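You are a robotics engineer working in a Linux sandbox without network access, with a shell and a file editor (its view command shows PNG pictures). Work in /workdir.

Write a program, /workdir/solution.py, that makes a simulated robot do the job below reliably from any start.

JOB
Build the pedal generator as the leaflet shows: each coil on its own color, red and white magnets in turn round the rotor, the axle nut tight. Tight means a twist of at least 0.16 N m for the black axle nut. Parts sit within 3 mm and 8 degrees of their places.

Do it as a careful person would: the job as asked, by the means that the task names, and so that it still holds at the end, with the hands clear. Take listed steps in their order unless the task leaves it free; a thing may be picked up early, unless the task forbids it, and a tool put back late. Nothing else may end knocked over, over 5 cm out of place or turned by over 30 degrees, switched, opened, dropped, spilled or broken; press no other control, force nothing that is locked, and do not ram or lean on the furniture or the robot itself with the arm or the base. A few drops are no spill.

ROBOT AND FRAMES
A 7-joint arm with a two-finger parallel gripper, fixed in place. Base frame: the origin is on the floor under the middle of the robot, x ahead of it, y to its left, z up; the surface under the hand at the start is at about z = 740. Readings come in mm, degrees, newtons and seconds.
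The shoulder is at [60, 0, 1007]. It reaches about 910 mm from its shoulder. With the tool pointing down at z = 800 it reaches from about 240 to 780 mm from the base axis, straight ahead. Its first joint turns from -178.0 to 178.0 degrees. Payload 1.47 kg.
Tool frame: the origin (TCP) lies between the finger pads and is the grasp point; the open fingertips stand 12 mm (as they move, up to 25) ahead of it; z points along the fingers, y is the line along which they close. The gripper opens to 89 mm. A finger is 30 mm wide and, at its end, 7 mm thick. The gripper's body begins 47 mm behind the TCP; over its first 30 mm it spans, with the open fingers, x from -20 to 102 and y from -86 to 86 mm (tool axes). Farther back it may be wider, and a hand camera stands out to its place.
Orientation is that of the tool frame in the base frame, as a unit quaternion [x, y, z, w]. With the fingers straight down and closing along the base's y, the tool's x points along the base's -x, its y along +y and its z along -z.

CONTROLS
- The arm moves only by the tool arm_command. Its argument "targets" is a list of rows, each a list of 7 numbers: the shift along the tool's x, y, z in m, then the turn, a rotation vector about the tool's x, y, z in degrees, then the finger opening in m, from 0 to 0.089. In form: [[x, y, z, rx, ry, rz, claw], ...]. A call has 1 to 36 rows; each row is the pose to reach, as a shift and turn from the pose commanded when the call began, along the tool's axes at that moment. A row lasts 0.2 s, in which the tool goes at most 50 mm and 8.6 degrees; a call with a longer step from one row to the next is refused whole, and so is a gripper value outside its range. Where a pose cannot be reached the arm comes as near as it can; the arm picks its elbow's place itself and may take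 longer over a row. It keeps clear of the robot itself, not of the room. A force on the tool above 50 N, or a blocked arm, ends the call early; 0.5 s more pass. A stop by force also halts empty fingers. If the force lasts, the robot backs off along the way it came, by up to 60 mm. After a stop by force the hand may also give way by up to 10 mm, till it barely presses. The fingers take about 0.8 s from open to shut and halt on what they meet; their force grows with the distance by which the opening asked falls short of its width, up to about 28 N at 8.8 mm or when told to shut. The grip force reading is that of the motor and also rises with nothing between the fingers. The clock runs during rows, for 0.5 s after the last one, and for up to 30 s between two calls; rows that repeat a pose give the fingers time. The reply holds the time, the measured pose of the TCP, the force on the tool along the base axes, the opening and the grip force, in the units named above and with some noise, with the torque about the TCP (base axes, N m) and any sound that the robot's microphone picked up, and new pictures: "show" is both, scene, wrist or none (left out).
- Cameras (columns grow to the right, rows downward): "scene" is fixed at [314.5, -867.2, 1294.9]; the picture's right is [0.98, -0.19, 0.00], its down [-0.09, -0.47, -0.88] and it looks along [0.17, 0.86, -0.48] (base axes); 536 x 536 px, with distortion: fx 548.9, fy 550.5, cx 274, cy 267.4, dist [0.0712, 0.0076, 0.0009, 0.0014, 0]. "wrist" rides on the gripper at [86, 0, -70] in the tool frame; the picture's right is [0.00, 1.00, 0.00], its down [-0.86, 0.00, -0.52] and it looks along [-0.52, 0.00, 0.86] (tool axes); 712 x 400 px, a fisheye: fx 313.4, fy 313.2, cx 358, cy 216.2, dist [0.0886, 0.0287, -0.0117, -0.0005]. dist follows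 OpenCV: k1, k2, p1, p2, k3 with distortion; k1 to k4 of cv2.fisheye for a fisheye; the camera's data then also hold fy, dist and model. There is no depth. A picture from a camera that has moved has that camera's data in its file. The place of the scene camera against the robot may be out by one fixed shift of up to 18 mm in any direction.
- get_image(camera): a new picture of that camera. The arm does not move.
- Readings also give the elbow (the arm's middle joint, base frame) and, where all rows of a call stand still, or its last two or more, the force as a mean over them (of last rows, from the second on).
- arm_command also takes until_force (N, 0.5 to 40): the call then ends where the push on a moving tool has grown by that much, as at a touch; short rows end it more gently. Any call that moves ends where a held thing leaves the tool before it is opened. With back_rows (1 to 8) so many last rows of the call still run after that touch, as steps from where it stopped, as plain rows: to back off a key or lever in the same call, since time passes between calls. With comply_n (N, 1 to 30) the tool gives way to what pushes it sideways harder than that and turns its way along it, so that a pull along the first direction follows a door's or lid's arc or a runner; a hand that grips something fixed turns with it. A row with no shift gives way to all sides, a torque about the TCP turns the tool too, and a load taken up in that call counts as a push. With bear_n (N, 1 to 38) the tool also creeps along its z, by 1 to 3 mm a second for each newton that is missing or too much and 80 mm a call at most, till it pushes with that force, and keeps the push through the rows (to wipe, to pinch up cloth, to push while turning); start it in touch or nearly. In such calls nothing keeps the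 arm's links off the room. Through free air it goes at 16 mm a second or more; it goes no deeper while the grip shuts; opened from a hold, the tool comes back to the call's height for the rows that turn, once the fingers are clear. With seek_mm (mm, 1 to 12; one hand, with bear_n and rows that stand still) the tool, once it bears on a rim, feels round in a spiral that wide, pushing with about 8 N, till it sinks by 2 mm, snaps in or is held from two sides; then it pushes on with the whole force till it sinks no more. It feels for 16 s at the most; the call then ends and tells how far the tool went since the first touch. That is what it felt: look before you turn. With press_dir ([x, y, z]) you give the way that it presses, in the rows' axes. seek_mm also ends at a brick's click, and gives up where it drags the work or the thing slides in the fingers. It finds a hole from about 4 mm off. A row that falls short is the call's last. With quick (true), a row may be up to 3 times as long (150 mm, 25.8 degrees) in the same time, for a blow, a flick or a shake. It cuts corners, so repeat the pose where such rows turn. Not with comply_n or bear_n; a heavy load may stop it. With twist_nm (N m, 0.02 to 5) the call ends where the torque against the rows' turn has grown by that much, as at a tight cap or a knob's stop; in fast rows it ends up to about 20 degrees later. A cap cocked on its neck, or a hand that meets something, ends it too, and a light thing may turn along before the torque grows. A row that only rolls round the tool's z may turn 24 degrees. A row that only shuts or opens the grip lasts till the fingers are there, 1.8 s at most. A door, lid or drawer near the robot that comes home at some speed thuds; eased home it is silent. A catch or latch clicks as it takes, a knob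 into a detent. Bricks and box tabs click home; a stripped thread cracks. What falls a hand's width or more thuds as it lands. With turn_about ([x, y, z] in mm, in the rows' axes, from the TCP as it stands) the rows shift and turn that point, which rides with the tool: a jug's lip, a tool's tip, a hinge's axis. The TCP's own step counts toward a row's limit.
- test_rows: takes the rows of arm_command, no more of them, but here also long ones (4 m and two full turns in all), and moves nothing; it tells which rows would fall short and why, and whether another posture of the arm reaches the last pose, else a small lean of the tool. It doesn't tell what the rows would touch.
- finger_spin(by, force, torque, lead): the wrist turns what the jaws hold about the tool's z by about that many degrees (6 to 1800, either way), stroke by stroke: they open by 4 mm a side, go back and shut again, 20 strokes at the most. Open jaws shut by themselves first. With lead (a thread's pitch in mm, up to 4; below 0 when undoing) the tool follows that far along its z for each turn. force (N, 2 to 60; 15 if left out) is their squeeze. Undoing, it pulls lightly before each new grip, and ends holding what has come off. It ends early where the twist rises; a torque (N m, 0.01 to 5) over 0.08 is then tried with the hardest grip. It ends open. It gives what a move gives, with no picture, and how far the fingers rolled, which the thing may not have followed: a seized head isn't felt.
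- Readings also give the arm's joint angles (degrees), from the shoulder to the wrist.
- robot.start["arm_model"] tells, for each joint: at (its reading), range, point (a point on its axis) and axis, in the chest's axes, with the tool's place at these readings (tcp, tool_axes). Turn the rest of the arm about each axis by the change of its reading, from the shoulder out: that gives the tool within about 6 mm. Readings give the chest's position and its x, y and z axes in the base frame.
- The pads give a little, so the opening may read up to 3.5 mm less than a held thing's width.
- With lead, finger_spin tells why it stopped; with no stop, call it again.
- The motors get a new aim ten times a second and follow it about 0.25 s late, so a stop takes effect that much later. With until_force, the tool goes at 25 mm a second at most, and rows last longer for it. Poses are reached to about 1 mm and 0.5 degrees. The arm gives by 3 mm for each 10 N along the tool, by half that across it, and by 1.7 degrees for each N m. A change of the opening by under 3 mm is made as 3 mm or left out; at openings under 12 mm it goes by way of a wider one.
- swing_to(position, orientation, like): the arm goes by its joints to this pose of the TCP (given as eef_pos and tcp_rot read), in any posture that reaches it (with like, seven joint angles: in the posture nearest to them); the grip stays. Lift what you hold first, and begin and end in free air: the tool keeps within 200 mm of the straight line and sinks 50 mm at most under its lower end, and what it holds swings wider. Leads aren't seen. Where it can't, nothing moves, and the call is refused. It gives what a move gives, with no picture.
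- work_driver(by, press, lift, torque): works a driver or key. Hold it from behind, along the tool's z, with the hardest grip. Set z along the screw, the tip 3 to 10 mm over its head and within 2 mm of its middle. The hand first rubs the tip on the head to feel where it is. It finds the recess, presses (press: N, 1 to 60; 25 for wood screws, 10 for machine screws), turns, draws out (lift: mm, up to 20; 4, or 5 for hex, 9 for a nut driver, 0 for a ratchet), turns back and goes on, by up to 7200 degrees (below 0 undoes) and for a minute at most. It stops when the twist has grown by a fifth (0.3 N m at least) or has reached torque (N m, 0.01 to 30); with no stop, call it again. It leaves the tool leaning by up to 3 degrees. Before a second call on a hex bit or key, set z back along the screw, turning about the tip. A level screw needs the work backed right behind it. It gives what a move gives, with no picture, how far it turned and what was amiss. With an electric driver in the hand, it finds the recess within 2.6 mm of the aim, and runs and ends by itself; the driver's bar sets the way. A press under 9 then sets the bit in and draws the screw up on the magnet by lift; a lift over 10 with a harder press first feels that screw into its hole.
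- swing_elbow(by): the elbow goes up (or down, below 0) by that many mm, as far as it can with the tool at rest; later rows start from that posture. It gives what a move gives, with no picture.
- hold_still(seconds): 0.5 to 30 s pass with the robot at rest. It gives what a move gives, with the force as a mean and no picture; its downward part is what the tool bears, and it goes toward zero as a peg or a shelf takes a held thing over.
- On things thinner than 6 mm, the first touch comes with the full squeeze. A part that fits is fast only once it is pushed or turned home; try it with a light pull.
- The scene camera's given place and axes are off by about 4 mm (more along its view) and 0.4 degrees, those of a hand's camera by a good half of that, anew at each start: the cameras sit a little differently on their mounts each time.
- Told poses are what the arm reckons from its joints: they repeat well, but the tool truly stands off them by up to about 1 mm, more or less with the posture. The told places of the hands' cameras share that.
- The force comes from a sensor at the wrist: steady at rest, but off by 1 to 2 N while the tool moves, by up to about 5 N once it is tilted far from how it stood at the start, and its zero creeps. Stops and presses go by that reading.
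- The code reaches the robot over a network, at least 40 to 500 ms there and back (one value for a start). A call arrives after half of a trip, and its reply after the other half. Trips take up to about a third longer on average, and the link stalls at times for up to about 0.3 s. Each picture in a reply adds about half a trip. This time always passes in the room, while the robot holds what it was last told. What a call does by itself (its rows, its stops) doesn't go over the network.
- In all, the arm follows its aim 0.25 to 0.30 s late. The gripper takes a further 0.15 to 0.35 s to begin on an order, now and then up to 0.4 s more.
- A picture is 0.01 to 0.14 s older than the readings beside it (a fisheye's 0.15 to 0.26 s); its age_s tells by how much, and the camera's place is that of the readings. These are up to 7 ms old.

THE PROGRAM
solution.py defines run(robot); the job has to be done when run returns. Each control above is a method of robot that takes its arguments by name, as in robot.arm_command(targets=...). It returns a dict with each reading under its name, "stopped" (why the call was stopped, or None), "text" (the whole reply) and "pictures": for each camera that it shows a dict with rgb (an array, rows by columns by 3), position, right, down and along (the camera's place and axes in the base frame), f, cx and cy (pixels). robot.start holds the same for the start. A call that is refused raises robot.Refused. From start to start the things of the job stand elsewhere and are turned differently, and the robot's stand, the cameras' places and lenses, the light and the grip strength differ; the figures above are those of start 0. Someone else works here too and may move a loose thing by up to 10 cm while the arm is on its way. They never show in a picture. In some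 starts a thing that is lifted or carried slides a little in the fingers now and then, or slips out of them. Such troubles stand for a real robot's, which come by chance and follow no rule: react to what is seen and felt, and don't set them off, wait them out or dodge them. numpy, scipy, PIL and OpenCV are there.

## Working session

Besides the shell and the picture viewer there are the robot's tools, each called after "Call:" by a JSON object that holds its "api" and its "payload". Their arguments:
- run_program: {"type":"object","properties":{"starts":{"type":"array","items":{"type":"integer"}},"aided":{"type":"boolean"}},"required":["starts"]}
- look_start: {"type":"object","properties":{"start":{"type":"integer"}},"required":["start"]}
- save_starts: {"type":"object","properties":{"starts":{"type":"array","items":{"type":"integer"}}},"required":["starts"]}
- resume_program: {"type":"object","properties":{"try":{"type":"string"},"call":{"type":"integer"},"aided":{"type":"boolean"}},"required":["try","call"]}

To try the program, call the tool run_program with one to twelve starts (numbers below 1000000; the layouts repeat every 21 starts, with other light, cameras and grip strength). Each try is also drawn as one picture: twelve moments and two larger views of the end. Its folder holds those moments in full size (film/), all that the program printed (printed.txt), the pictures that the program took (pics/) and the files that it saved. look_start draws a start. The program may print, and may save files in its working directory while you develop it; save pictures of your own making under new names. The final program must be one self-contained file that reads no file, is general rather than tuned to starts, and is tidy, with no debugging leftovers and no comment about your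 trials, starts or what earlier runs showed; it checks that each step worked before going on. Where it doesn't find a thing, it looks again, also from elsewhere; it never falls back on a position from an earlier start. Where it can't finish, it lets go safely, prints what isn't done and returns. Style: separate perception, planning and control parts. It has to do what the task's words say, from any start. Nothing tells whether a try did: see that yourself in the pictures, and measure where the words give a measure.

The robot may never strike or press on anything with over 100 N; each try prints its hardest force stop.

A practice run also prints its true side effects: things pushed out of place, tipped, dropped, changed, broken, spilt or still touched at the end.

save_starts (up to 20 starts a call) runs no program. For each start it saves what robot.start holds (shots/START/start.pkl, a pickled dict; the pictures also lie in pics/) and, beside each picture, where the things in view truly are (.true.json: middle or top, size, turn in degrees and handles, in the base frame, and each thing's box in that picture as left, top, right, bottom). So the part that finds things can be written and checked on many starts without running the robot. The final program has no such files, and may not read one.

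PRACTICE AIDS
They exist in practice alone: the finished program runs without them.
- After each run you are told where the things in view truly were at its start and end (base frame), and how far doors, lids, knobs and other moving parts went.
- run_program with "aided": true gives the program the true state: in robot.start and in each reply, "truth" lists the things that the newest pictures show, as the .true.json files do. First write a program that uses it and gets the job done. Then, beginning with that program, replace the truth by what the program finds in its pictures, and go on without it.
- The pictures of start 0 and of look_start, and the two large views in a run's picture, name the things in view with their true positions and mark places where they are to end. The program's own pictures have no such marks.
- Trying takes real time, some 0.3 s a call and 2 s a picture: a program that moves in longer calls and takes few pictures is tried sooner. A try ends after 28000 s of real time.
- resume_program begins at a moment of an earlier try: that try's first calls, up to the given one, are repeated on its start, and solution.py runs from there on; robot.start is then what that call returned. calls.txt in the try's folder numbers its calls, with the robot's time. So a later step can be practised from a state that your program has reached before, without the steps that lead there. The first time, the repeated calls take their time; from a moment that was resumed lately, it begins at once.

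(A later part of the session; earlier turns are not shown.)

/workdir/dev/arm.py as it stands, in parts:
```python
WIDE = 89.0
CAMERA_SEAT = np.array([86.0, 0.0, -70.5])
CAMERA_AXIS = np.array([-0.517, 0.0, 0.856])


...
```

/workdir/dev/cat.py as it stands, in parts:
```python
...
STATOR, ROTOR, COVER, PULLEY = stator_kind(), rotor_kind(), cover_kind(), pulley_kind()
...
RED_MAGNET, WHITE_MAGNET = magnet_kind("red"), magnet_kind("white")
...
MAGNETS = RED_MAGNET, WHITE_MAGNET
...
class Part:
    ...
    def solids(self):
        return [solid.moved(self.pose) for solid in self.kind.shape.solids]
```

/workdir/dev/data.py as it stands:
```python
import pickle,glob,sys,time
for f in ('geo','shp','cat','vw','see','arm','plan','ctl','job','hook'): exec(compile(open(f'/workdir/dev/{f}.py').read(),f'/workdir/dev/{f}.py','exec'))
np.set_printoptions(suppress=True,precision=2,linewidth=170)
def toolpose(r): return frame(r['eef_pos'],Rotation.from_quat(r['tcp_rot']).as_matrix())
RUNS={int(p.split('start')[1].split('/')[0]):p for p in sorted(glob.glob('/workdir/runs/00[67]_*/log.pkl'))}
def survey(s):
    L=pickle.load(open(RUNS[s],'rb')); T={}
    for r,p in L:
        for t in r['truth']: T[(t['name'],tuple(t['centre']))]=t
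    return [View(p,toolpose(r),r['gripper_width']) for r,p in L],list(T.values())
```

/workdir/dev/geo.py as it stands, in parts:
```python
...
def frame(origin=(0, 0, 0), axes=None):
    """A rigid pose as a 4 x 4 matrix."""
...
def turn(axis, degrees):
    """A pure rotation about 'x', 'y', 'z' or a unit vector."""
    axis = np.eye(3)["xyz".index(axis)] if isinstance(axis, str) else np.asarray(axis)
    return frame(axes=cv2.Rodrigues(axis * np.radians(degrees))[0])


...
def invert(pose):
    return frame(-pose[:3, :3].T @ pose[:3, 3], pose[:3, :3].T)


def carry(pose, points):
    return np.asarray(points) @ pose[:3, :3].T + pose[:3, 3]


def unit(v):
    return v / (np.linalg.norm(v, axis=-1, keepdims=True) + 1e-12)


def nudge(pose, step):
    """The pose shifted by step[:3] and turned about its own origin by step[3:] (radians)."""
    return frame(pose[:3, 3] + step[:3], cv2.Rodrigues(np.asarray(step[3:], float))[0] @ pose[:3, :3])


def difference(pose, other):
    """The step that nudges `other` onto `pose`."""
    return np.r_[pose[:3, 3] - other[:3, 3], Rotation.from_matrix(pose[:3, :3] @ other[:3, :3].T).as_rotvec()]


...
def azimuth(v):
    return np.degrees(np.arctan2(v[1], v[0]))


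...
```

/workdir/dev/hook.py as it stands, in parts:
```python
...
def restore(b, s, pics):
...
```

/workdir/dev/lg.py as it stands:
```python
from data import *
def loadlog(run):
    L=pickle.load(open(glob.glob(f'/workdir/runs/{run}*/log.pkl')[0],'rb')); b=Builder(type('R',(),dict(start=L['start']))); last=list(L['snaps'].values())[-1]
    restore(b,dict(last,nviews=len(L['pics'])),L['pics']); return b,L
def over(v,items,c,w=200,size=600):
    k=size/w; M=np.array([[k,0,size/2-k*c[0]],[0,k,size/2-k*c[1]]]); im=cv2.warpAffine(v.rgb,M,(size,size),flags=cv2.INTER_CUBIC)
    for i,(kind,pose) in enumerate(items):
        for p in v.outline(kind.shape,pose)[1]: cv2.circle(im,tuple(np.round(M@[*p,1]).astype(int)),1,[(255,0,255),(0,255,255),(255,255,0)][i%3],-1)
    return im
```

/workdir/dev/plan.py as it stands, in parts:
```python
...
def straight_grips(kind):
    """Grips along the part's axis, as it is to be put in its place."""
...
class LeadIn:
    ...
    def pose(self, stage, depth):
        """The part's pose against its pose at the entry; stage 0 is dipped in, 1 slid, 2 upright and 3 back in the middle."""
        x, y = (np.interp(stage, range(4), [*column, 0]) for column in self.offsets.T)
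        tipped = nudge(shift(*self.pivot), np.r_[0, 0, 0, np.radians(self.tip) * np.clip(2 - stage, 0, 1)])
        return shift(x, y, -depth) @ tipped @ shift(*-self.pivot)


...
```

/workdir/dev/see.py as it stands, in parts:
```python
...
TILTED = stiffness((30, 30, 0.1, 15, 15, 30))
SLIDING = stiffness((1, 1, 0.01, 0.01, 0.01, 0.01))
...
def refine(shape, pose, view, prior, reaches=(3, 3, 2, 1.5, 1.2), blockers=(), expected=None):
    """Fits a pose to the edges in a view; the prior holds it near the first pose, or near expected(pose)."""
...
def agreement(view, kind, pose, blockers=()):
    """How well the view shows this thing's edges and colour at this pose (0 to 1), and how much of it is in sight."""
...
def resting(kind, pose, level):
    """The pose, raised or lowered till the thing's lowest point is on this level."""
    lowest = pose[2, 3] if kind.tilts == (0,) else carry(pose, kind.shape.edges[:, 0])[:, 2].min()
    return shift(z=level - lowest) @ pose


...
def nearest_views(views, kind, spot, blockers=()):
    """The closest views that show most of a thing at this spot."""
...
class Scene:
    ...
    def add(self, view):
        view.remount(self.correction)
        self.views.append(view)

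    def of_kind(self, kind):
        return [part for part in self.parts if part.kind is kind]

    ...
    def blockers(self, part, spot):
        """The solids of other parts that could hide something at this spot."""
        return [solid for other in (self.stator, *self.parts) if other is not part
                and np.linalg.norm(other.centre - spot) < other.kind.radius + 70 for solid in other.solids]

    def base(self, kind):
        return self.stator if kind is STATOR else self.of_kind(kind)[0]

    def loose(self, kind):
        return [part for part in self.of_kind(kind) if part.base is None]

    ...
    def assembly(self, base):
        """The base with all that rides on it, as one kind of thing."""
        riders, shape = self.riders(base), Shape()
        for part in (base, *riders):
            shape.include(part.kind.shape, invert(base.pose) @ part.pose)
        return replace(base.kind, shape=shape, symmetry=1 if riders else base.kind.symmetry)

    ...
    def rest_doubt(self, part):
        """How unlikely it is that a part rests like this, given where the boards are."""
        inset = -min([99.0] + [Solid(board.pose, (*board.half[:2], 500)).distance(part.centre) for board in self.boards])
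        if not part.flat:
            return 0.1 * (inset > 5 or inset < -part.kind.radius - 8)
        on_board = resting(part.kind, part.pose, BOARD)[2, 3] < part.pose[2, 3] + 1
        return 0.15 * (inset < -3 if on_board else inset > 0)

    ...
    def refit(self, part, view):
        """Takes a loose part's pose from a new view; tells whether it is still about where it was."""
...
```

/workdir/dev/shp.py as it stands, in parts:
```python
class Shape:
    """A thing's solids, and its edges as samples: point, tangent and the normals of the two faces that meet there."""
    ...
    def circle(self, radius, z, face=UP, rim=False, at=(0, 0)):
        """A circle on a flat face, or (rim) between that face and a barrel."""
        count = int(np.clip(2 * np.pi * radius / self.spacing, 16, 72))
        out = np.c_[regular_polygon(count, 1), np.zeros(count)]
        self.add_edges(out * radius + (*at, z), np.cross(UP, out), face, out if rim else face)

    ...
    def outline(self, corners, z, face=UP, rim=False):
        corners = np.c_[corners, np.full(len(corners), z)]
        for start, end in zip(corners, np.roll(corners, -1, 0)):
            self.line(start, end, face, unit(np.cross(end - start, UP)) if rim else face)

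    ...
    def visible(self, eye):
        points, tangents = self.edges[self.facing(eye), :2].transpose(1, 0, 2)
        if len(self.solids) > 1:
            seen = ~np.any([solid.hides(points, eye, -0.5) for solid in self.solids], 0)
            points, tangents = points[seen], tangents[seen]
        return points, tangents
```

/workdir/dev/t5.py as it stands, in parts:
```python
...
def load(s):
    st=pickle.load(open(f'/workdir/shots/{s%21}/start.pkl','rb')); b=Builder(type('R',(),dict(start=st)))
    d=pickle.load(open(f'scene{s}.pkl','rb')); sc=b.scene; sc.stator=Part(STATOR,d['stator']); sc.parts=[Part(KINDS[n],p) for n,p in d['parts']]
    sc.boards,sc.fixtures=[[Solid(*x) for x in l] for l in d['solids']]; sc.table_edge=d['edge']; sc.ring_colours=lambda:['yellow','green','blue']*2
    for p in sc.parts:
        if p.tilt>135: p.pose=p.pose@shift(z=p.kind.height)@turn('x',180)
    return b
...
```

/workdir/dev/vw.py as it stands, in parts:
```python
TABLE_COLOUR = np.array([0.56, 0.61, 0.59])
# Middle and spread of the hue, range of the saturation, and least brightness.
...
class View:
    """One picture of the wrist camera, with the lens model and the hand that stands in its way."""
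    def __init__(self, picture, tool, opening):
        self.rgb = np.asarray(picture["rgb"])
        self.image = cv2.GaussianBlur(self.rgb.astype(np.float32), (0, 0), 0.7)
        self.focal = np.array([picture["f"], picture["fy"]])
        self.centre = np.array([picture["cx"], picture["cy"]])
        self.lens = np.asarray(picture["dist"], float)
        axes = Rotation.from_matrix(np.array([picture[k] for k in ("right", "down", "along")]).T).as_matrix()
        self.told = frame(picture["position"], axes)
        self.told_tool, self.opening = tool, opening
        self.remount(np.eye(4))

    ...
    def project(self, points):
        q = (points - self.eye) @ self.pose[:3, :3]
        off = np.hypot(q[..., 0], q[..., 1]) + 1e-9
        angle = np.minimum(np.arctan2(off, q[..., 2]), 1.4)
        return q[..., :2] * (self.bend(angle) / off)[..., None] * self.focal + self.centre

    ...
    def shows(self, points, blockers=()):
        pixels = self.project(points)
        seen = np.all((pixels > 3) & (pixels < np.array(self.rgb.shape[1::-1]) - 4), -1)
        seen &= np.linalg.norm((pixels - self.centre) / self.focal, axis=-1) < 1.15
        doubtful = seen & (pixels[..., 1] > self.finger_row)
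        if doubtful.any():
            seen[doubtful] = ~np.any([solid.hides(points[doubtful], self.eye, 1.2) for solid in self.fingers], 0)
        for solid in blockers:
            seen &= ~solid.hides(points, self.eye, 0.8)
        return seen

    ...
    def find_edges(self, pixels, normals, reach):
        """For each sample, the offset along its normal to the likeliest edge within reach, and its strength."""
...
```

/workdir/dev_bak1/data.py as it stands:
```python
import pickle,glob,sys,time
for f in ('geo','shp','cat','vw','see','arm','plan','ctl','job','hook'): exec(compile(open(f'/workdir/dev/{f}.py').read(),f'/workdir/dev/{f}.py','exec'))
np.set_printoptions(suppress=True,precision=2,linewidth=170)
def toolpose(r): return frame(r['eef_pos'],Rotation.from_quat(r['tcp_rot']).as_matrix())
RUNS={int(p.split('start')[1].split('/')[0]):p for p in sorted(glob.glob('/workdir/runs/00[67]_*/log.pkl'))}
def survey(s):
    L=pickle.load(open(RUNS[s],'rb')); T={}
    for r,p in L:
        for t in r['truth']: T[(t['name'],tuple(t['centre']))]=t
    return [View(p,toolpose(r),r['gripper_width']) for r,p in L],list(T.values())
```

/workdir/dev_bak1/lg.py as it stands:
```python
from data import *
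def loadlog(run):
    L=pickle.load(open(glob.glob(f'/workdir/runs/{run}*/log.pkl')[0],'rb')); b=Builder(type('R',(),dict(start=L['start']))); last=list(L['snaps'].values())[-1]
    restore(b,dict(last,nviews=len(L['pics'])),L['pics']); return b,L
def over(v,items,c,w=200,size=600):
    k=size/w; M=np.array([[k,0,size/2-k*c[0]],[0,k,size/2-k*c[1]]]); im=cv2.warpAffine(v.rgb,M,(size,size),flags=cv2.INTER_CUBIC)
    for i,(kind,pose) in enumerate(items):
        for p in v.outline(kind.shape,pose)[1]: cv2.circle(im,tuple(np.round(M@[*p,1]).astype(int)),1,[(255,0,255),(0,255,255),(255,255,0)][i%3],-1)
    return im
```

```bash
cat /workdir/runs/016*/printed.txt | cut -c1-150 | grep -v "at pick\|grip" | head -120
```

```text
106 0 == 9
106 0 white magnet
107 243 refit white magnet [ 2.38 -0.52  1.46] tilt 25>44 score 0.72 1.00
111 255   in hand [ 1.25 -0.13  0.04  0.   -0.19 -0.13] 0.20 0.67
STOP: stopped in row 4: the force on the tool changed by as much as was asked; the commanded pose now lies on the row's line, as far along as the tool
113 259   set down True [-0.2  -0.15  3.24]
116 264 refit white magnet [-0.04 -2.93 -3.24] tilt 0>0 score 0.61 1.00
120 274   in hand [ 0.68  0.    0.03  0.   -0.1  -0.03] 0.43 0.35
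120 274   base [-0.57 -0.33 -0.    0.    0.   -0.28] 0.62 0.58
121 276   base [ 0.63 -0.02  0.   -0.   -0.    0.08] 0.54 0.42
123 279   dip 2.8 False
124 282   down False [ 0.16  0.31 -1.33 -0.05  0.03  0.11] [ 0.  -0.8  2.9] [-0.02  0.05  0.  ]
126 285   base [-0.44  0.42  0.   -0.    0.    0.55] 0.61 0.65
126 285   seated [-0.07  0.01 -0.24 -0.03 -0.06 -0.23] 0.72 0.74
126 285 == 10
126 285 red magnet
127 288 refit red magnet [0.02 0.4  0.  ] tilt 0>0 score 0.64 1.00
131 297   in hand [-0.78  0.    0.02 -0.   -0.1   0.  ] 0.46 0.35
131 297   base [-0.4  -0.72 -0.    0.    0.   -0.12] 0.67 0.98
132 299   base [-0.19 -0.23  0.    0.   -0.   -0.01] 0.58 0.88
STOP: stopped in row 6: the force on the tool changed by as much as was asked; the commanded pose now lies on the row's line, as far along as the tool
134 303   dip 1.5 True
135 305   down False [ 0.08  0.65 -1.02  0.13 -0.02  0.18] [-1.3  1.   1.5] [0.05 0.05 0.03]
137 308   base [ 0.39  0.37 -0.   -0.   -0.    0.98] 0.66 0.92
137 308   seated [ 0.01 -0.05 -1.02  0.04 -0.03 -0.47] 0.68 0.70
137 308 == 11
137 308 white magnet
138 311 refit white magnet [-0.12  1.39 -0.  ] tilt 0>0 score 0.61 1.00
142 319   in hand [-0.83 -0.   -0.   -0.01  0.09  0.08] 0.30 0.35
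142 319   base [ 0.83 -0.1   0.   -0.   -0.   -0.03] 0.66 0.97
143 321   base [-0.16 -0.04  0.   -0.   -0.   -0.03] 0.55 0.89
145 324   dip 1.4 True
146 327   down False [-0.36 -0.21 -1.   -0.23  0.08 -0.01] [-3.9 -1.4  2.5] [-0.01  0.15  0.04]
148 331   base [-0.08  0.41 -0.   -0.   -0.   -0.22] 0.64 0.90
148 331   seated [ 0.12 -0.13 -0.88  0.1   0.1  -0.28] 0.74 0.70
148 331 == 12
148 331 red magnet
149 335 refit red magnet [0.66 0.44 0.  ] tilt 0>0 score 0.66 1.00
153 344   in hand [-0.96 -0.   -0.01  0.   -0.03 -0.03] 0.69 0.35
153 344   base [-0.87 -0.11  0.   -0.   -0.    0.11] 0.62 0.58
154 346   base [-0.06  1.    0.   -0.   -0.    0.36] 0.48 0.38
156 349   dip 1.9 True
157 352   down False [ 0.58 -0.39 -0.8  -0.22 -0.06  0.13] [1.1 0.4 1.6] [ 0.1  -0.05  0.  ]
159 355   base [-0.44 -1.4  -0.    0.    0.   -0.89] 0.58 0.64
159 355   seated [ 0.05 -0.03 -0.04  0.02  0.04  0.13] 0.52 0.74
159 355 == 13
159 355 white magnet
160 358 refit white magnet [0.24 0.39 0.  ] tilt 0>0 score 0.73 1.00
164 366   in hand [-1.24  0.   -0.01  0.01 -0.27 -0.11] 0.44 0.35
164 366   base [ 0.49  0.01 -0.   -0.   -0.   -0.22] 0.62 0.56
165 368   base [-0.34  0.04  0.    0.   -0.    0.13] 0.55 0.36
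167 372   dip 1.0 True
STOP: stopped in row 10: the force on the tool changed by as much as was asked; the commanded pose now lies on the row's line, as far along as the too
168 375   down True [ 2.52  1.1   6.8   0.02 -0.37  0.26] [-2.   2.1  2.2] [0.06 0.09 0.02]
169 376   in hand [ 0.48 -0.    0.01  0.01  0.07 -0.13] 0.54 0.35
169 376   base [ 0.32 -0.   -0.   -0.   -0.    1.01] 0.51 0.35
171 380   dip 1.9 True
172 383   down False [ 0.07  0.16 -0.5   0.26  0.34 -0.05] [-1.1  1.   3.7] [0.11 0.08 0.02]
174 386   base [ 0.03 -0.14 -0.    0.   -0.   -1.97] 0.61 0.60
174 386   seated [ 0.05 -0.01 -0.1   0.04  0.04  0.85] 0.75 0.74
174 386 == 14
174 386 red magnet
175 389 refit red magnet [0.65 0.64 0.  ] tilt 0>0 score 0.56 1.00
179 399   in hand [-1.35 -0.    0.    0.    0.55  0.  ] 0.60 0.35
179 399   base [ 0.25 -0.36  0.   -0.    0.    0.14] 0.61 0.56
180 401   base [-0.44  0.44  0.    0.   -0.    0.05] 0.60 0.30
182 405   dip 1.6 True
183 408   down False [ 0.06  0.5  -0.79 -0.05 -0.08 -0.05] [-1.1  1.3  2.3] [ 0.07  0.13 -0.01]
185 412   base [ 1.47 -0.41  0.    0.    0.   -0.98] 0.57 0.62
185 412   seated [ 0.01 -0.07 -0.08  0.06  0.01  0.46] 0.62 0.74
185 412 == 15
185 412 white magnet
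186 414 refit white magnet [ 0.1  -0.91  0.48] tilt 0>3 score 0.70 1.00
190 423   in hand [-0.8   0.   -0.    0.01  0.87 -0.09] 0.29 0.35
190 423   base [-0.36  0.4   0.   -0.    0.   -0.16] 0.57 0.59
191 425   base [-0.2  -0.2   0.   -0.    0.    0.09] 0.42 0.37
193 428   dip 1.0 True
194 431   down False [-0.01  0.16 -0.15 -0.01 -0.13 -0.03] [-1.5 -0.7  1.9] [0.02 0.14 0.03]
196 434   base [ 0.16  0.65  0.    0.    0.   -0.16] 0.58 0.61
196 434   seated [ 0.13 -0.19 -0.36  0.14  0.14  0.14] 0.65 0.74
196 434 == 16
196 434 cover
197 438 refit cover [-1.68  0.13  0.  ] tilt 0>0 score 0.36 1.00
201 447   in hand [-1.17  0.72 -0.19  0.34 -0.96  0.31] 0.28 0.83
STOP: stopped in row 5: the force on the tool changed by as much as was asked; the commanded pose now lies on the row's line, as far along as the tool
203 450   set down True [-0.09 -0.18  0.75]
206 456 refit cover [ 1.69 -1.67  0.38] tilt 0>1 score 0.53 1.00
210 465   in hand [-0.96  0.29 -0.56 -0.11 -0.06 -0.29] 0.41 0.85
210 465   base [ 0.38 -0.29 -0.    0.    0.   -0.66] 0.54 0.22
211 467   base [ 0.    0.1   0.   -0.    0.    0.12] 0.51 0.18
213 470   dip 3.3 False
214 474   down False [-0.92 -0.41 -0.91  0.06  0.39  0.06] [-4.3 -1.3  1.8] [0.19 0.2  0.02]
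216 477   base [-0.17  0.07 -0.    0.   -0.   -0.78] 0.41 0.23
216 477   seated [-0.14 -0.07 -0.52  0.18  0.06 -0.01] 0.51 0.64
216 477 == 17
216 477 pulley
217 480 refit pulley [0.19 0.06 0.  ] tilt 0>0 score 0.66 1.00
221 488   in hand [-0.52  1.14 -0.19 -0.26  0.02 -0.06] 0.58 0.87
221 488   base [-0.63  0.23 -0.    0.   -0.   -0.63] 0.46 0.73
222 490   base [ 0.04  0.27 -0.   -0.   -0.    0.38] 0.49 0.53
224 494   dip 3.9 False
225 497   down False [-0.4  -0.3  -0.38  0.    0.17  0.29] [-1.  -0.7  3.9] [0.18 0.1  0.05]
227 500   base [-0.44 -0.46 -0.   -0.   -0.    6.25] 0.40 0.47
227 500   seated [ 0.1   0.16 -0.72  0.01  0.03 -0.15] 0.64 0.72
227 500 == 18
227 500 bearing
228 502 refit bearing [ 0.19 -0.81 -0.  ] tilt 0>0 score 0.62 1.00
232 510   in hand [-0.54  0.55 -0.08  0.03 -0.62  0.  ] 0.54 0.80
232 510   base [-0.26  0.41 -0.    0.   -0.   -5.23] 0.38 0.82
STOP: stopped in row 2: the force on the tool changed by as much as was asked; the commanded pose now lies on the row's line, as far along as the tool
235 514   down True [ 0.14 -0.26  0.6  -0.2  -0.14 -0.06] [ 0.  -0.4  0. ] [0.05 0.02 0.03]
237 517   base [-1.92  0.21 -0.   -0.   -0.   -5.13] 0.30 0.88
238 520   move None [-1.8   0.55 -3.04 -0.08  0.02  0.02] [-17.9 -13.8  16.7 140.1  -8.1  41.6  42.8]
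Trying again: the stator is nowhere to be seen.
242 545   found bearing [767.    28.76 752.39] tilt 49 score 0.36
Trying again: no bearing is found within reach.
Trying again: no bearing is found within reach.
Traceback (most recent call last):
  File "solution.py", line 1605, in dev_run
    try: body(b, mark)
```

```bash
cd /workdir/dev; python3 - <<'E'
import json,glob
seen={}
for f in sorted(glob.glob('/workdir/shots/*/pics/*.true.json')):
    d=json.load(open(f)); d=d if isinstance(d,list) else d.get('things',d)
    for t in d: seen.setdefault(t['name'],set()).add((tuple(t['size']),t['centre'][2]))
for k,v in seen.items(): print(k,sorted(v,key=lambda x:x[1])[:7])
E
cat > v1.py <<'E'
from lg import *
b,L=loadlog('016'); sc=b.scene; V=sc.views
for t in L['snaps']: print(t,L['snaps'][t]['n'],L['snaps'][t]['nviews'],end='; ')
n=L['snaps']['18']['nviews']
rot=sc.base(ROTOR); K=sc.assembly(rot)
ims=[over(V[i],[(K,rot.pose)],V[i].project(rot.pose[:3,3]+[0,0,35]),330,600) for i in (n-5,n-3,n-1,n+2)]
cv2.imwrite('/tmp/a.png',np.vstack([np.hstack(ims[:2]),np.hstack(ims[2:])])[...,::-1])
E
python3 v1.py
```

```text
stator plate [((150.0, 150.0, 108.0), 794.0)]
yellow coil [((30.0, 30.0, 20.0), 750.0), ((30.0, 30.0, 20.0), 754.0), ((30.0, 30.0, 20.0), 755.0), ((30.0, 30.0, 20.0), 756.0), ((30.0, 30.0, 20.0), 758.0)]
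green coil [((30.0, 30.0, 20.0), 750.0), ((30.0, 30.0, 20.0), 754.0), ((30.0, 30.0, 20.0), 755.0), ((30.0, 30.0, 20.0), 758.0)]
blue coil [((30.0, 30.0, 20.0), 750.0), ((30.0, 30.0, 20.0), 754.0), ((30.0, 30.0, 20.0), 755.0), ((30.0, 30.0, 20.0), 756.0), ((30.0, 30.0, 20.0), 758.0)]
brass axle sleeve [((22.0, 22.0, 22.0), 751.0), ((22.0, 22.0, 22.0), 759.0)]
magnet rotor [((124.0, 124.0, 51.0), 772.0), ((124.0, 124.0, 51.0), 773.0), ((124.0, 124.0, 51.0), 774.0)]
north magnet [((22.0, 14.0, 17.0), 747.0), ((22.0, 14.0, 17.0), 748.0), ((22.0, 14.0, 17.0), 751.0), ((22.0, 14.0, 17.0), 753.0), ((22.0, 14.0, 17.0), 756.0)]
south magnet [((22.0, 14.0, 17.0), 747.0), ((22.0, 14.0, 17.0), 748.0), ((22.0, 14.0, 17.0), 751.0), ((22.0, 14.0, 17.0), 752.0), ((22.0, 14.0, 17.0), 753.0), ((22.0, 14.0, 17.0), 756.0)]
9 106 43; 10 126 50; 11 137 54; 12 148 58; 13 159 62; 14 174 67; 15 185 71; 16 196 75; 17 216 82; 18 227 86; 
```

View /tmp/a.png

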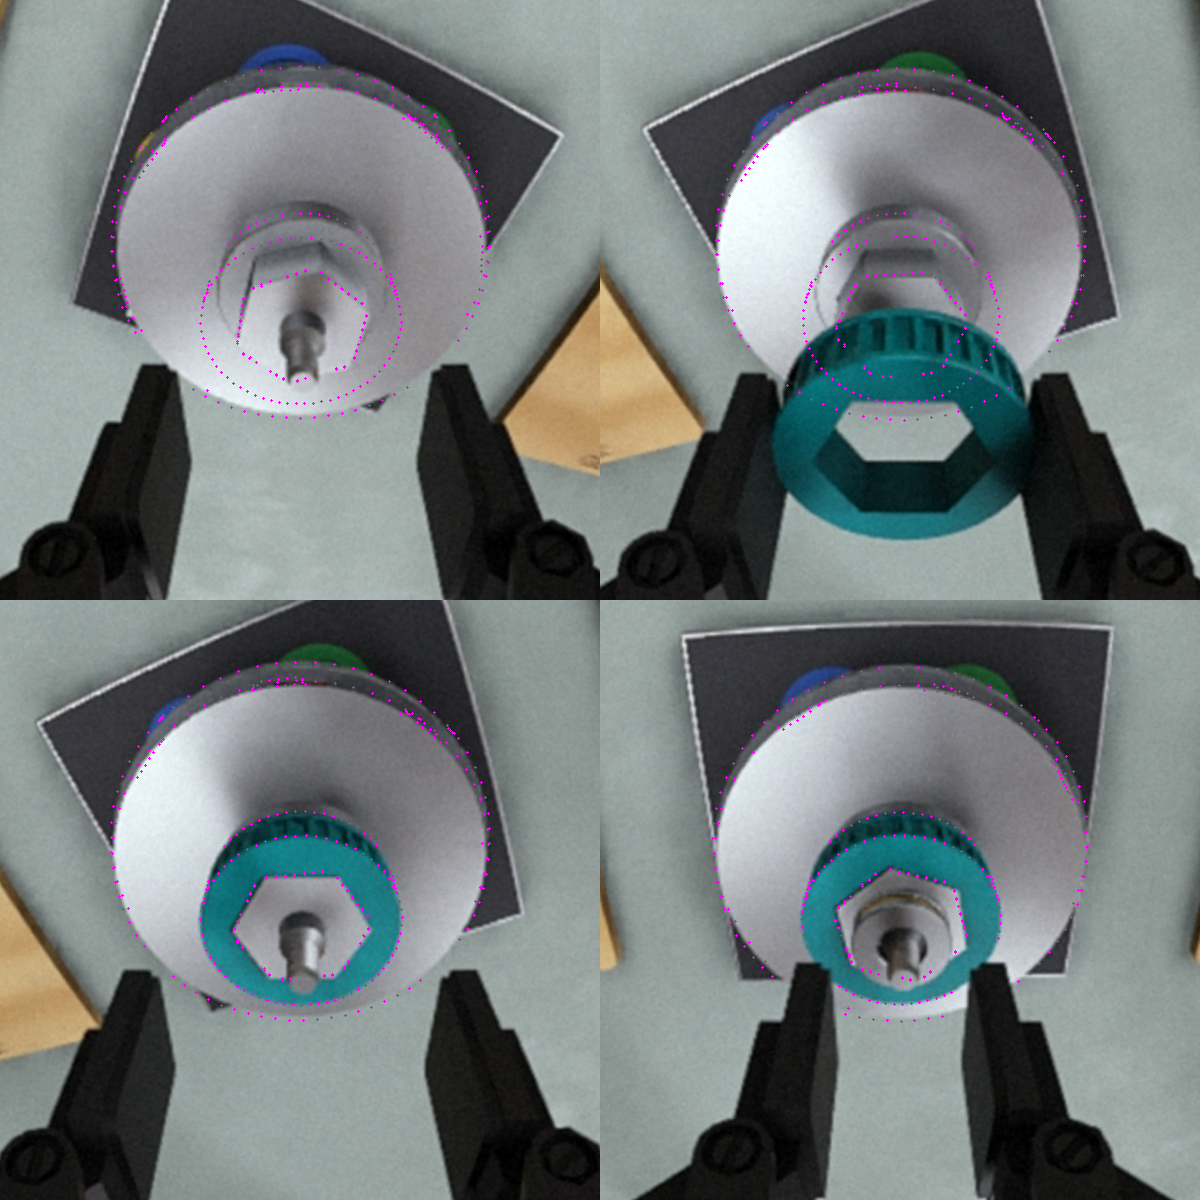

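```bash
cd /workdir/dev; cat > b1.py <<'E'
from lg import *
b,L=loadlog(sys.argv[1]); sc=b.scene; V=sc.views; S=L['snaps']; tags=list(S)
print('corr0',difference(sc.correction,np.eye(4))*(1,1,1,57.3,57.3,57.3))
def sub(shape,mask,solids):
    s=Shape(); s.edges,s.smooth=shape.edges[mask],shape.smooth[mask]; s.solids=shape.solids+solids; return s
obs=[];yaws=[]
for tag in tags[1:]:
    restore(b,S[tag],L['pics']); sc=b.scene; v=sc.views[-1]
    if not sc.of_kind(ROTOR) or not sc.base(ROTOR).base: continue
    rot=sc.base(ROTOR); st=sc.stator; k=len(yaws); yaws.append(0)
    allsol=lambda p:[s for q in (st,*sc.parts) if q is not p and (q.base or q is st) for s in q.solids]
    def add(name,part,mask,rides):
        sh=sub(part.kind.shape,mask,[]); pts,pix,nr=v.outline(sh,part.pose,allsol(part) if 'mag' not in name else [s for q in sc.parts if q is not part and q.base for s in q.solids if q.kind is not ROTOR]+rot.solids[1:])
        if len(pts)<4: return
        off,stg=v.find_edges(pix,nr,2.5); g=stg>0.35
        obs.append((name,v,k if rides else -1,carry(part.pose,pts[g]),part.pose[:3,3].copy(),rot.pose[:3,3].copy(),(pix+nr*off[:,None])[g],nr[g],stg[g]))
    e=STATOR.shape.edges[:,0]; add('plate',st,np.abs(e[:,:2]).max(1)>72,0)
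    e=ROTOR.shape.edges[:,0]; r=np.hypot(*e[:,:2].T); z=e[:,2]
    cov=sc.of_kind(COVER)[0].base
    add('rim',rot,(r>61)&(z>11),1); add('hub',rot,(r>15)&(z>ROTOR.height-.01),1)
    if not cov: add('pock',rot,(r>30)&(r<60),1)
    for p in sc.parts:
        e=p.kind.shape.edges[:,0]; r=np.hypot(*e[:,:2].T); z=e[:,2]; top=z>p.kind.height-.01
        if p.base and p.kind in MAGNETS and not cov: add('mag',p,top,1)
        if p.base and p.kind is COVER: add('cover',p,r>55,1); add('collar',p,top&(r>22),1)
        if p.base and p.kind is PULLEY: add('pulley',p,top&(r>22),1)
names=sorted({o[0] for o in obs}); G={n:i for i,n in enumerate(names)}; n=len(yaws); c0=sc.correction
def res(x):
    out=[]; c=nudge(c0,x[:6]*[1,1,1,.01,.01,.01]); g=x[6:6+2*len(G)].reshape(-1,2); pv=x[6+2*len(G):].reshape(n,3); 
    for j,(name,v,k,P,o,ro,pix,nr,stg) in enumerate(obs):
        if k<0: k=obs[j+1][2]; rides=0
        else: rides=1
        v.pose=v.told@c; v.eye=v.pose[:3,3]; dz,dr=g[G[name]]
        Q=P+[0,0,dz]+dr*unit((P-o)*[1,1,0])
        if rides: Q=carry(frame(ro)@turn('z',pv[k,2])@frame(-ro),Q)
        out.append(((v.project(Q+[*pv[k,:2],0])-pix)*nr).sum(1)*stg/0.3)
    return np.concatenate(out+[((pv[:,:2]-pv[:,:2].mean(0))/0.05).ravel(),x[:6]/[.5,.5,.5,.1,.1,.1]*.3,g.ravel()/3])
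r=least_squares(res,np.zeros(6+2*len(G)+3*n),loss='soft_l1'); x=r.x
print('mount change',x[:6]*[1,1,1,.573,.573,.573],'rms',np.sqrt(np.mean(r.fun**2)))
for nm in names: print(nm,x[6+2*G[nm]:8+2*G[nm]],sum(len(o[3]) for o in obs if o[0]==nm))
print(x[6+2*len(G):].reshape(n,3).T)
E
python3 b1.py 016
```

```text
corr0 [-0.19  0.18 -0.49 -0.01  0.13  0.  ]
mount change [ 0.6   0.11  0.17  0.01 -0.2  -0.2 ] rms 1.2926326490871938
collar [-0.59 -0.13] 37
cover [-0.4  -0.18] 126
hub [-0.04 -0.12] 171
mag [0.19 0.09] 608
plate [0.01 0.01] 807
pock [ 0.14 -0.14] 471
pulley [-1.    0.26] 64
rim [-0.18 -0.04] 398
[[-0.01 -0.08 -0.13  0.01 -0.05  0.18  0.02 -0.07 -0.05]
 [ 0.01  0.09  0.03 -0.01 -0.04 -0.09 -0.02 -0.   -0.02]
 [ 0.24  0.15  0.16  0.33  0.31  0.15  0.09  0.37  3.49]]
```

```bash
cd /workdir/dev; cat > v1.py <<'E'
from lg import *
b,L=loadlog('016'); sc=b.scene; V=sc.views
ih=invert(straight_grips(RED_MAGNET)[0].tool); print(ih)
ims=[]
for i in (59,60,68,69,63,64):
    v=V[i]; pose=v.told_tool@ih
    c=v.project(carry(pose,[0,0,8])); w=90; size=450; k=size/w
    M=np.array([[k,0,size/2-k*c[0]],[0,k,size/2-k*c[1]]]); im=cv2.warpAffine(v.rgb,M,(size,size),flags=cv2.INTER_CUBIC); im=np.uint8(255*(im/255.)**0.55)
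    pts,_=RED_MAGNET.shape.visible(carry(invert(pose),v.eye))
    for p in v.project(carry(pose,pts)): cv2.circle(im,tuple(np.round(M@[*p,1]).astype(int)),1,(0,255,255),-1)
    ims.append(im)
cv2.imwrite('/tmp/a.png',np.hstack([np.vstack(ims[j:j+2]) for j in (0,2,4)])[...,::-1])
E
python3 v1.py
```

```text
[[ 1.    0.    0.    0.  ]
 [ 0.   -1.    0.   -0.  ]
 [ 0.   -0.   -1.   34.66]
 [ 0.    0.    0.    1.  ]]
```

View /tmp/a.png

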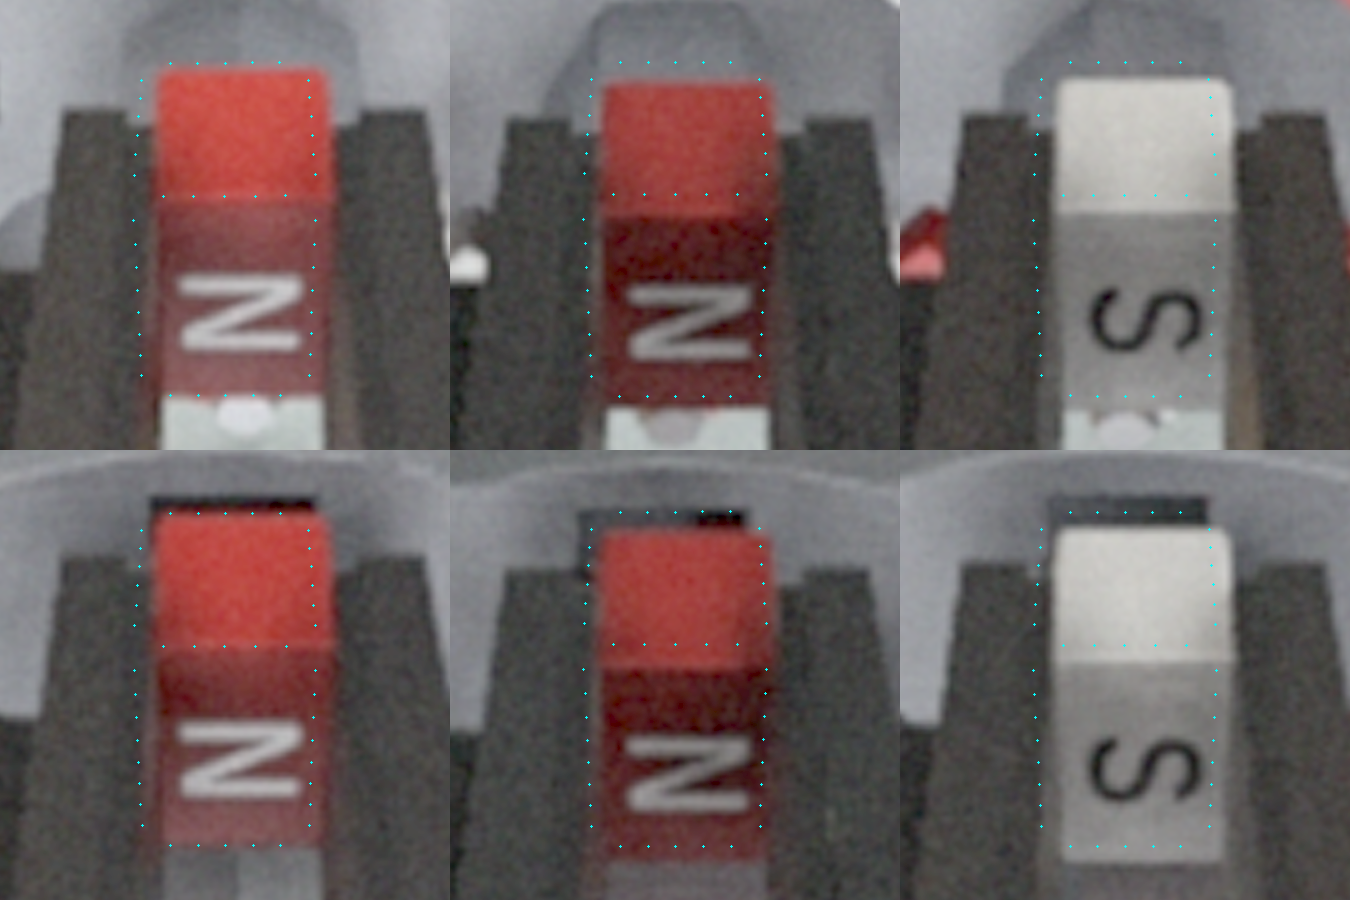

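```bash
cd /workdir/dev; cat > v2.py <<'E'
from lg import *
b,L=loadlog('016'); sc=b.scene; V=sc.views
M=[invert(v.told_tool)@v.told for v in V]
D=np.array([difference(m,M[0])*(1,1,1,57.3,57.3,57.3) for m in M]); print(D.std(0),np.abs(D-D.mean(0)).max(0)); print(D[[59,60,68,69,63,64]]-D.mean(0))
print({k:v for k,v in V[59].raw[0].items() if k!='rgb'})
ims=[np.uint8(255*(cv2.resize(V[i].rgb[240:330,315:405],None,fx=4,fy=4,interpolation=cv2.INTER_CUBIC)/255.)**.55) for i in (59,68,63)]
cv2.imwrite('/tmp/a.png',np.hstack(ims)[...,::-1])
E
python3 v2.py; grep -n "grip" ../runs/016*/printed.txt | head -12 | cut -c1-100
```

```text
[0.48 0.54 0.18 0.05 0.05 0.04] [1.33 1.13 0.44 0.14 0.12 0.1 ]
[[ 0.67  0.76 -0.15 -0.06  0.04  0.08]
 [ 1.13  0.55 -0.   -0.08 -0.04  0.01]
 [-0.33  0.15  0.   -0.01  0.03 -0.08]
 [-0.49  0.2  -0.02 -0.06  0.03  0.1 ]
 [ 0.3   0.65 -0.1  -0.05 -0.   -0.03]
 [ 0.12  0.55  0.1  -0.06  0.01 -0.01]]
{'position': array([ 506.7, -199.8,  965. ]), 'right': array([-0.96,  0.27,  0.  ]), 'down': array([0.23, 0.82, 0.52]), 'along': array([ 0.14,  0.5 , -0.86]), 'f': 313.4, 'cx': 358.0, 'cy': 216.2, 'fy': 313.2, 'dist': array([ 0.09,  0.03, -0.01, -0.  ]), 'model': 'fisheye', 'age_s': 0.235}
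5:110 250   grip 14.3 27.6 [-0.4 -0.2  0.5] [ 0.05 -0.06  0.05] straight False
11:119 269   grip 14.0 28.0 [0.3 0.  0.1] [0.   0.05 0.  ] straight True
23:130 294   grip 14.0 27.6 [ 0.2 -0.2 -0.1] [0.02 0.03 0.  ] straight True
36:141 316   grip 14.0 27.9 [0.2 0.  0.1] [0.01 0.06 0.01] straight True
48:152 340   grip 14.0 27.7 [ 0.3 -0.3 -0.5] [0.04 0.06 0.01] straight True
60:163 363   grip 14.0 28.4 [ 0.3 -0.3 -0.1] [0.02 0.07 0.01] straight True
77:178 395   grip 14.0 27.8 [ 0.2  0.1 -0.7] [-0.01  0.03  0.01] straight True
89:189 420   grip 14.3 27.5 [ 0.4 -0.5 -0.7] [0.06 0.05 0.01] straight True
101:200 444   grip 49.1 27.8 [ 0.4 -0.1  1.6] [-0.18  0.09  0.05] straight False
107:209 462   grip 49.7 27.4 [ 0.  -0.2 -0.6] [-0.04  0.13  0.  ] straight True
119:220 486   grip 53.6 27.5 [ 0.5 -0.4 -0.3] [0.07 0.06 0.02] straight True
131:231 507   grip 25.5 28.2 [ 0.3 -0.5 -0.3] [0.08 0.03 0.03] straight True
```

View /tmp/a.png

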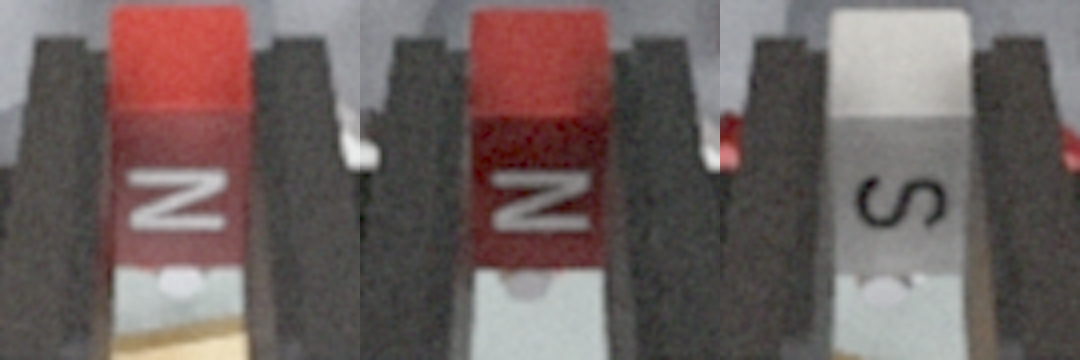

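```bash
cd /workdir/dev; cat > v2.py <<'E'
from lg import *
b,L=loadlog('016'); sc=b.scene; V=sc.views
np.set_printoptions(precision=3)
print({k:v for k,v in V[59].raw[0].items() if k!='rgb'})
R=np.array([v.told_tool[:3,:3] for v in V]); t=np.array([v.told_tool[:3,3] for v in V]); c=np.array([v.told[:3,3] for v in V])
A=np.concatenate([R,np.tile(np.eye(3),(len(V),1,1))],2).reshape(-1,6); x=np.linalg.lstsq(A,(c-t).ravel(),rcond=None)[0]; print(x); r=(c-t)-(A@x).reshape(-1,3); print(r.std(0))
np.set_printoptions(precision=2)
d=c-t-R@np.array([86,0,-70.5])
for i in list(range(0,10))+list(range(55,72)): print(i,t[i],'%.0f'%azimuth(R[i][:,0]),d[i],r[i])
E
python3 v2.py
```

```text
{'position': array([ 506.7, -199.8,  965. ]), 'right': array([-0.963,  0.269,  0.003]), 'down': array([0.231, 0.824, 0.518]), 'along': array([ 0.137,  0.499, -0.855]), 'f': 313.4, 'cx': 358.0, 'cy': 216.2, 'fy': 313.2, 'dist': array([ 0.089,  0.029, -0.012, -0.001]), 'model': 'fisheye', 'age_s': 0.235}
[ 85.66   -0.01  -70.189  -0.796  -0.139   0.34 ]
[0.151 0.164 0.159]
0 [ 372.1 -110.4 1097.1] 180 [-0.6 -0.3  0. ] [-0.14 -0.15 -0.03]
1 [503.7 -86.4 937.6] -154 [-0.15  0.2  -0.1 ] [ 0.32  0.19 -0.16]
2 [ 383.7 -247.4  930.4] -124 [-0.69  0.14 -0.02] [-0.    0.13  0.06]
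3 [ 571.2 -352.9  931.5] -79 [-1.17 -0.13 -0.02] [-0.35 -0.19  0.06]
4 [ 568.7 -140.1  932.7] -34 [-1.01  0.13 -0.12] [ 0.    0.11 -0.08]
5 [388.3 -50.7 929.3] -9 [-0.85 -0.39 -0.04] [ 0.19 -0.3   0.01]
6 [570.6 -26.6 906.6] 16 [-0.91  0.11  0.09] [0.04 0.29 0.18]
7 [652.8 181.1 932.4] 61 [-0.75 -0.43  0.07] [ 0.15 -0.12  0.15]
8 [443.6 136.3 930.9] 106 [-0.67 -0.23 -0.17] [ 0.08  0.09 -0.09]
9 [510.  -52.3 937.4] 136 [-0.51 -0.34  0.06] [0.03 0.06 0.  ]
55 [500.1 -97.1 893.4] 30 [-1.11 -0.18  0.21] [-0.01  0.12  0.18]
56 [502.1 -96.9 825. ] 30 [-1.01  0.02 -0.19] [ 0.09  0.32 -0.22]
57 [501.8 -96.3 884. ] 30 [-0.95 -0.22 -0.02] [ 0.14  0.08 -0.05]
58 [ 349.6 -358.6  884.5] -124 [-0.47 -0.01  0.05] [ 0.13 -0.15  0.02]
59 [ 530.4 -117.1  894.4] -106 [-0.76  0.27  0.2 ] [-0.07  0.09  0.17]
60 [ 528.5 -118.3  825.2] -105 [-0.68 -0.22  0.05] [ 0.01 -0.41  0.03]
61 [ 529.2 -117.5  884.5] -105 [-0.85 -0.04  0.06] [-0.15 -0.22  0.04]
62 [ 433.9 -315.9  884.2] -108 [-0.58  0.22 -0.24] [ 0.1   0.04 -0.27]
63 [ 563.  -114.3  893.7] -61 [-0.83  0.04  0.14] [ 0.12 -0.12  0.12]
64 [ 563.2 -115.2  825.3] -61 [-0.83  0.24 -0.06] [ 0.12  0.08 -0.08]
65 [ 563.9 -115.6  824.7] -61 [-1.14 -0.12 -0.25] [-0.19 -0.29 -0.28]
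66 [ 564.2 -114.9  883.9] -60 [-1.02  0.01  0.18] [-0.07 -0.15  0.15]
67 [ 506.1 -357.1  883.8] -101 [-0.41 -0.03  0.22] [ 0.31 -0.23  0.19]
68 [585.2 -88.  894. ] -17 [-1.07  0.12  0.05] [0.04 0.15 0.02]
69 [587.1 -88.9 824.7] -17 [-1.24  0.12  0.08] [-0.12  0.15  0.05]
70 [587.1 -88.5 883.9] -17 [-1.28  0.02  0.23] [-0.16  0.05  0.2 ]
71 [ 362.4 -237.4  884.5] -22 [-0.84 -0.05  0.17] [ 0.27 -0.05  0.14]
```

```bash
cd /workdir/dev; cat > v2.py <<'E'
from data import *
for s in RUNS:
    V,_=survey(s)
    R=np.array([v.told_tool[:3,:3] for v in V]); t=np.array([v.told_tool[:3,3] for v in V]); c=np.array([v.told[:3,3] for v in V])
    A=np.concatenate([R,np.tile(np.eye(3),(len(V),1,1))],2).reshape(-1,6); x=np.linalg.lstsq(A,(c-t).ravel(),rcond=None)[0]; r=(c-t)-(A@x).reshape(-1,3)
    M=[invert(v.told_tool)@v.told for v in V]; D=np.array([difference(m,M[0])[3:]*57.3 for m in M])
    print(s,x,r.std(0),M[0][:3,2],D.std(0))
E
python3 v2.py
```

```text
12 [ 85.75  -0.08 -70.69   0.35   0.68  -0.16] [0.12 0.12 0.14] [-0.52  0.    0.86] [0.07 0.08 0.06]
7 [ 85.46   0.12 -69.85  -0.51  -0.03   0.73] [0.12 0.07 0.15] [-0.52 -0.    0.86] [0.06 0.07 0.04]
22 [ 85.67   0.03 -70.24   0.66  -0.05   0.33] [0.09 0.18 0.1 ] [-0.52  0.    0.86] [0.04 0.04 0.03]
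23 [ 85.86  -0.04 -70.97   0.69   0.41  -0.34] [0.14 0.06 0.19] [-0.52 -0.    0.86] [0.03 0.04 0.04]
24 [ 85.71   0.03 -70.57   0.78   0.06  -0.13] [0.14 0.09 0.16] [-0.52 -0.    0.86] [0.05 0.03 0.03]
25 [ 85.77  -0.   -70.21   0.79   0.53   0.32] [0.22 0.1  0.13] [-0.52 -0.    0.86] [0.05 0.04 0.04]
26 [ 85.43   0.04 -70.03  -0.8   -0.51   0.41] [0.15 0.13 0.1 ] [-0.52 -0.    0.86] [0.05 0.04 0.05]
27 [ 85.59  -0.03 -70.08  -0.4    0.71   0.4 ] [0.1  0.14 0.18] [-0.52  0.    0.86] [0.03 0.06 0.03]
29 [ 85.72   0.02 -70.25   0.4    0.62   0.29] [0.12 0.06 0.11] [-0.52 -0.    0.86] [0.05 0.04 0.03]
30 [ 85.61  -0.   -70.17  -0.35  -0.74   0.42] [0.12 0.22 0.15] [-0.52  0.    0.86] [0.03 0.06 0.04]
31 [ 85.55   0.1  -69.92  -0.7   -0.15   0.68] [0.16 0.16 0.11] [-0.52  0.    0.86] [0.07 0.09 0.05]
32 [ 85.77  -0.03 -70.43  -0.11  -0.96   0.01] [0.11 0.17 0.16] [-0.52  0.    0.86] [0.07 0.07 0.02]
```

```bash
cd /workdir/dev; python3 - <<'E'
def sub(f, *pairs):
    s=open(f).read()
    for a,b in pairs:
        assert s.count(a)==1,(f,a,s.count(a))
        s=s.replace(a,b)
    open(f,'w').write(s)
sub('vw.py',('self.told = frame(picture["position"], axes)','self.told = frame(carry(tool, CAMERA_SEAT), axes)'),
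 ("        doubtful = seen & (pixels[..., 1] > self.finger_row)\n","        aside = np.abs((points - self.told_tool[:3, 3]) @ self.told_tool[:3, 1])\n        doubtful = seen & (pixels[..., 1] > self.finger_row) & (aside > self.opening / 2 + 2)\n"),
 ("TABLE_COLOUR = np","CAMERA_SEAT = np.array([85.7, 0.0, -70.3])\nTABLE_COLOUR = np"))
sub('arm.py',("CAMERA_SEAT = np.array([86.0, 0.0, -70.5])\nCAMERA_AXIS = np.array([-0.517, 0.0, 0.856])\n",""))
E
cat > v1.py <<'E'
from lg import *
b,L=loadlog('016'); restore(b,L['snaps']['9'],L['pics']); sc=b.scene
v=View(*L['pics'][43]); sc.add(v)
p=[p for p in sc.loose(WHITE_MAGNET) if p.tilt>10][0]; old=p.pose.copy(); print(p.since,p.centre,p.tilt)
bl=sc.blockers(p,p.centre); others=nearest_views(sc.views[:-1],p.kind,p.centre,bl)
sc.refit(p,v); print(p.centre,p.tilt)
f=refine(p.kind.shape,old,v,TILTED,expected=lambda q:resting(p.kind,q,740)); print(Part(p.kind,f).tilt)
for q in (old,p.pose,f): print([np.round(agreement(w,p.kind,refine(p.kind.shape,q,w,SLIDING,(3,1.5)))[0],2) for w in [v]+others],[round(np.linalg.norm(w.eye-p.centre)) for w in [v]+others],sc.rest_doubt(Part(p.kind,q)))
ims=[np.hstack([over(w,[(p.kind,q)],w.project(p.centre),80,400) for w in [v]+others[:2]]) for q in (f,p.pose)]
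cv2.imwrite('/tmp/a.png',np.vstack(ims)[...,::-1])
E
python3 v1.py; cat t2.py t4.py
```

```text
1 [ 492.17 -204.89  752.52] 25.24697401290309
[ 493.27 -203.24  752.5 ] 24.88601823341007
24.832446406448327
[np.float64(0.72), np.float64(0.64), np.float64(0.55), np.float64(0.72)] [212, 153, 214, 225] 0.0
[np.float64(0.74), np.float64(0.2), np.float64(0.55), np.float64(0.69)] [212, 153, 214, 225] 0.0
[np.float64(0.74), np.float64(0.21), np.float64(0.53), np.float64(0.68)] [212, 153, 214, 225] 0.0
from t1 import *
def build(s):
    vs,T=survey(s); sc=Scene(); [sc.add(v) for v in vs]
    sc.calibrate(np.array(T[0]['centre'])); sc.map_table(); sc.find_parts(vs,*WORKSPACE); sc.dm=difference(sc.correction,np.eye(4))*[1,1,1,57,57,57]
    return sc,T
if __name__=='__main__':
  rows=[]
  for s in map(int,sys.argv[1:]):
    t0=time.time(); sc,T=build(s); print(s,len(sc.parts),'%.0fs'%(time.time()-t0),'leaf %.0f'%(sc.fixtures[-1].half[1]*2),len(sc.fixtures),sc.dm,'scores',np.sort([p.score for p in sc.parts])[:4])
    E=[]; vs0=sc.views
    for t in T[1:]:
        c=np.array(t['centre']); p=min(sc.parts,key=lambda p:np.linalg.norm(p.centre-c)); e=p.centre-c; E.append(e)
        tl=min(p.tilt,180-p.tilt)
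        if np.abs(e).max()>2.5 or abs(tl-t['tilt'])>4: print('    ',t['name'],c,t['tilt'],'|',p.kind.name,e,round(tl),'%.2f'%p.score)
    print('     med err',np.median(E,0),np.median(np.abs(E),0))
    r=[draw((nearest_views(sc.views,p.kind,p.centre)+vs0)[0],p.kind,p.pose,140) for p in sc.parts if p.kind in(COVER,PULLEY,NUT,BEARING,SLEEVE,ROTOR,WHITE_MAGNET)]
    rows.append(np.hstack(r+[0*r[0]]*(10-len(r))))
  cv2.imwrite('/tmp/a%s.png'%sys.argv[1],np.vstack(rows)[...,::-1])
from t2 import *
# cache scenes for the planner tests
for s in map(int,sys.argv[1:]):
    sc,T=build(s); print(s,len(sc.parts),sc.dm,np.sort([p.score for p in sc.parts])[:3])
    pickle.dump(dict(stator=sc.stator.pose,parts=[(p.kind.name,p.pose) for p in sc.parts],solids=[[(b.pose,b.half) for b in l] for l in (sc.boards,sc.fixtures)],edge=sc.table_edge),open(f'/workdir/dev/scene{s}.pkl','wb'))
```

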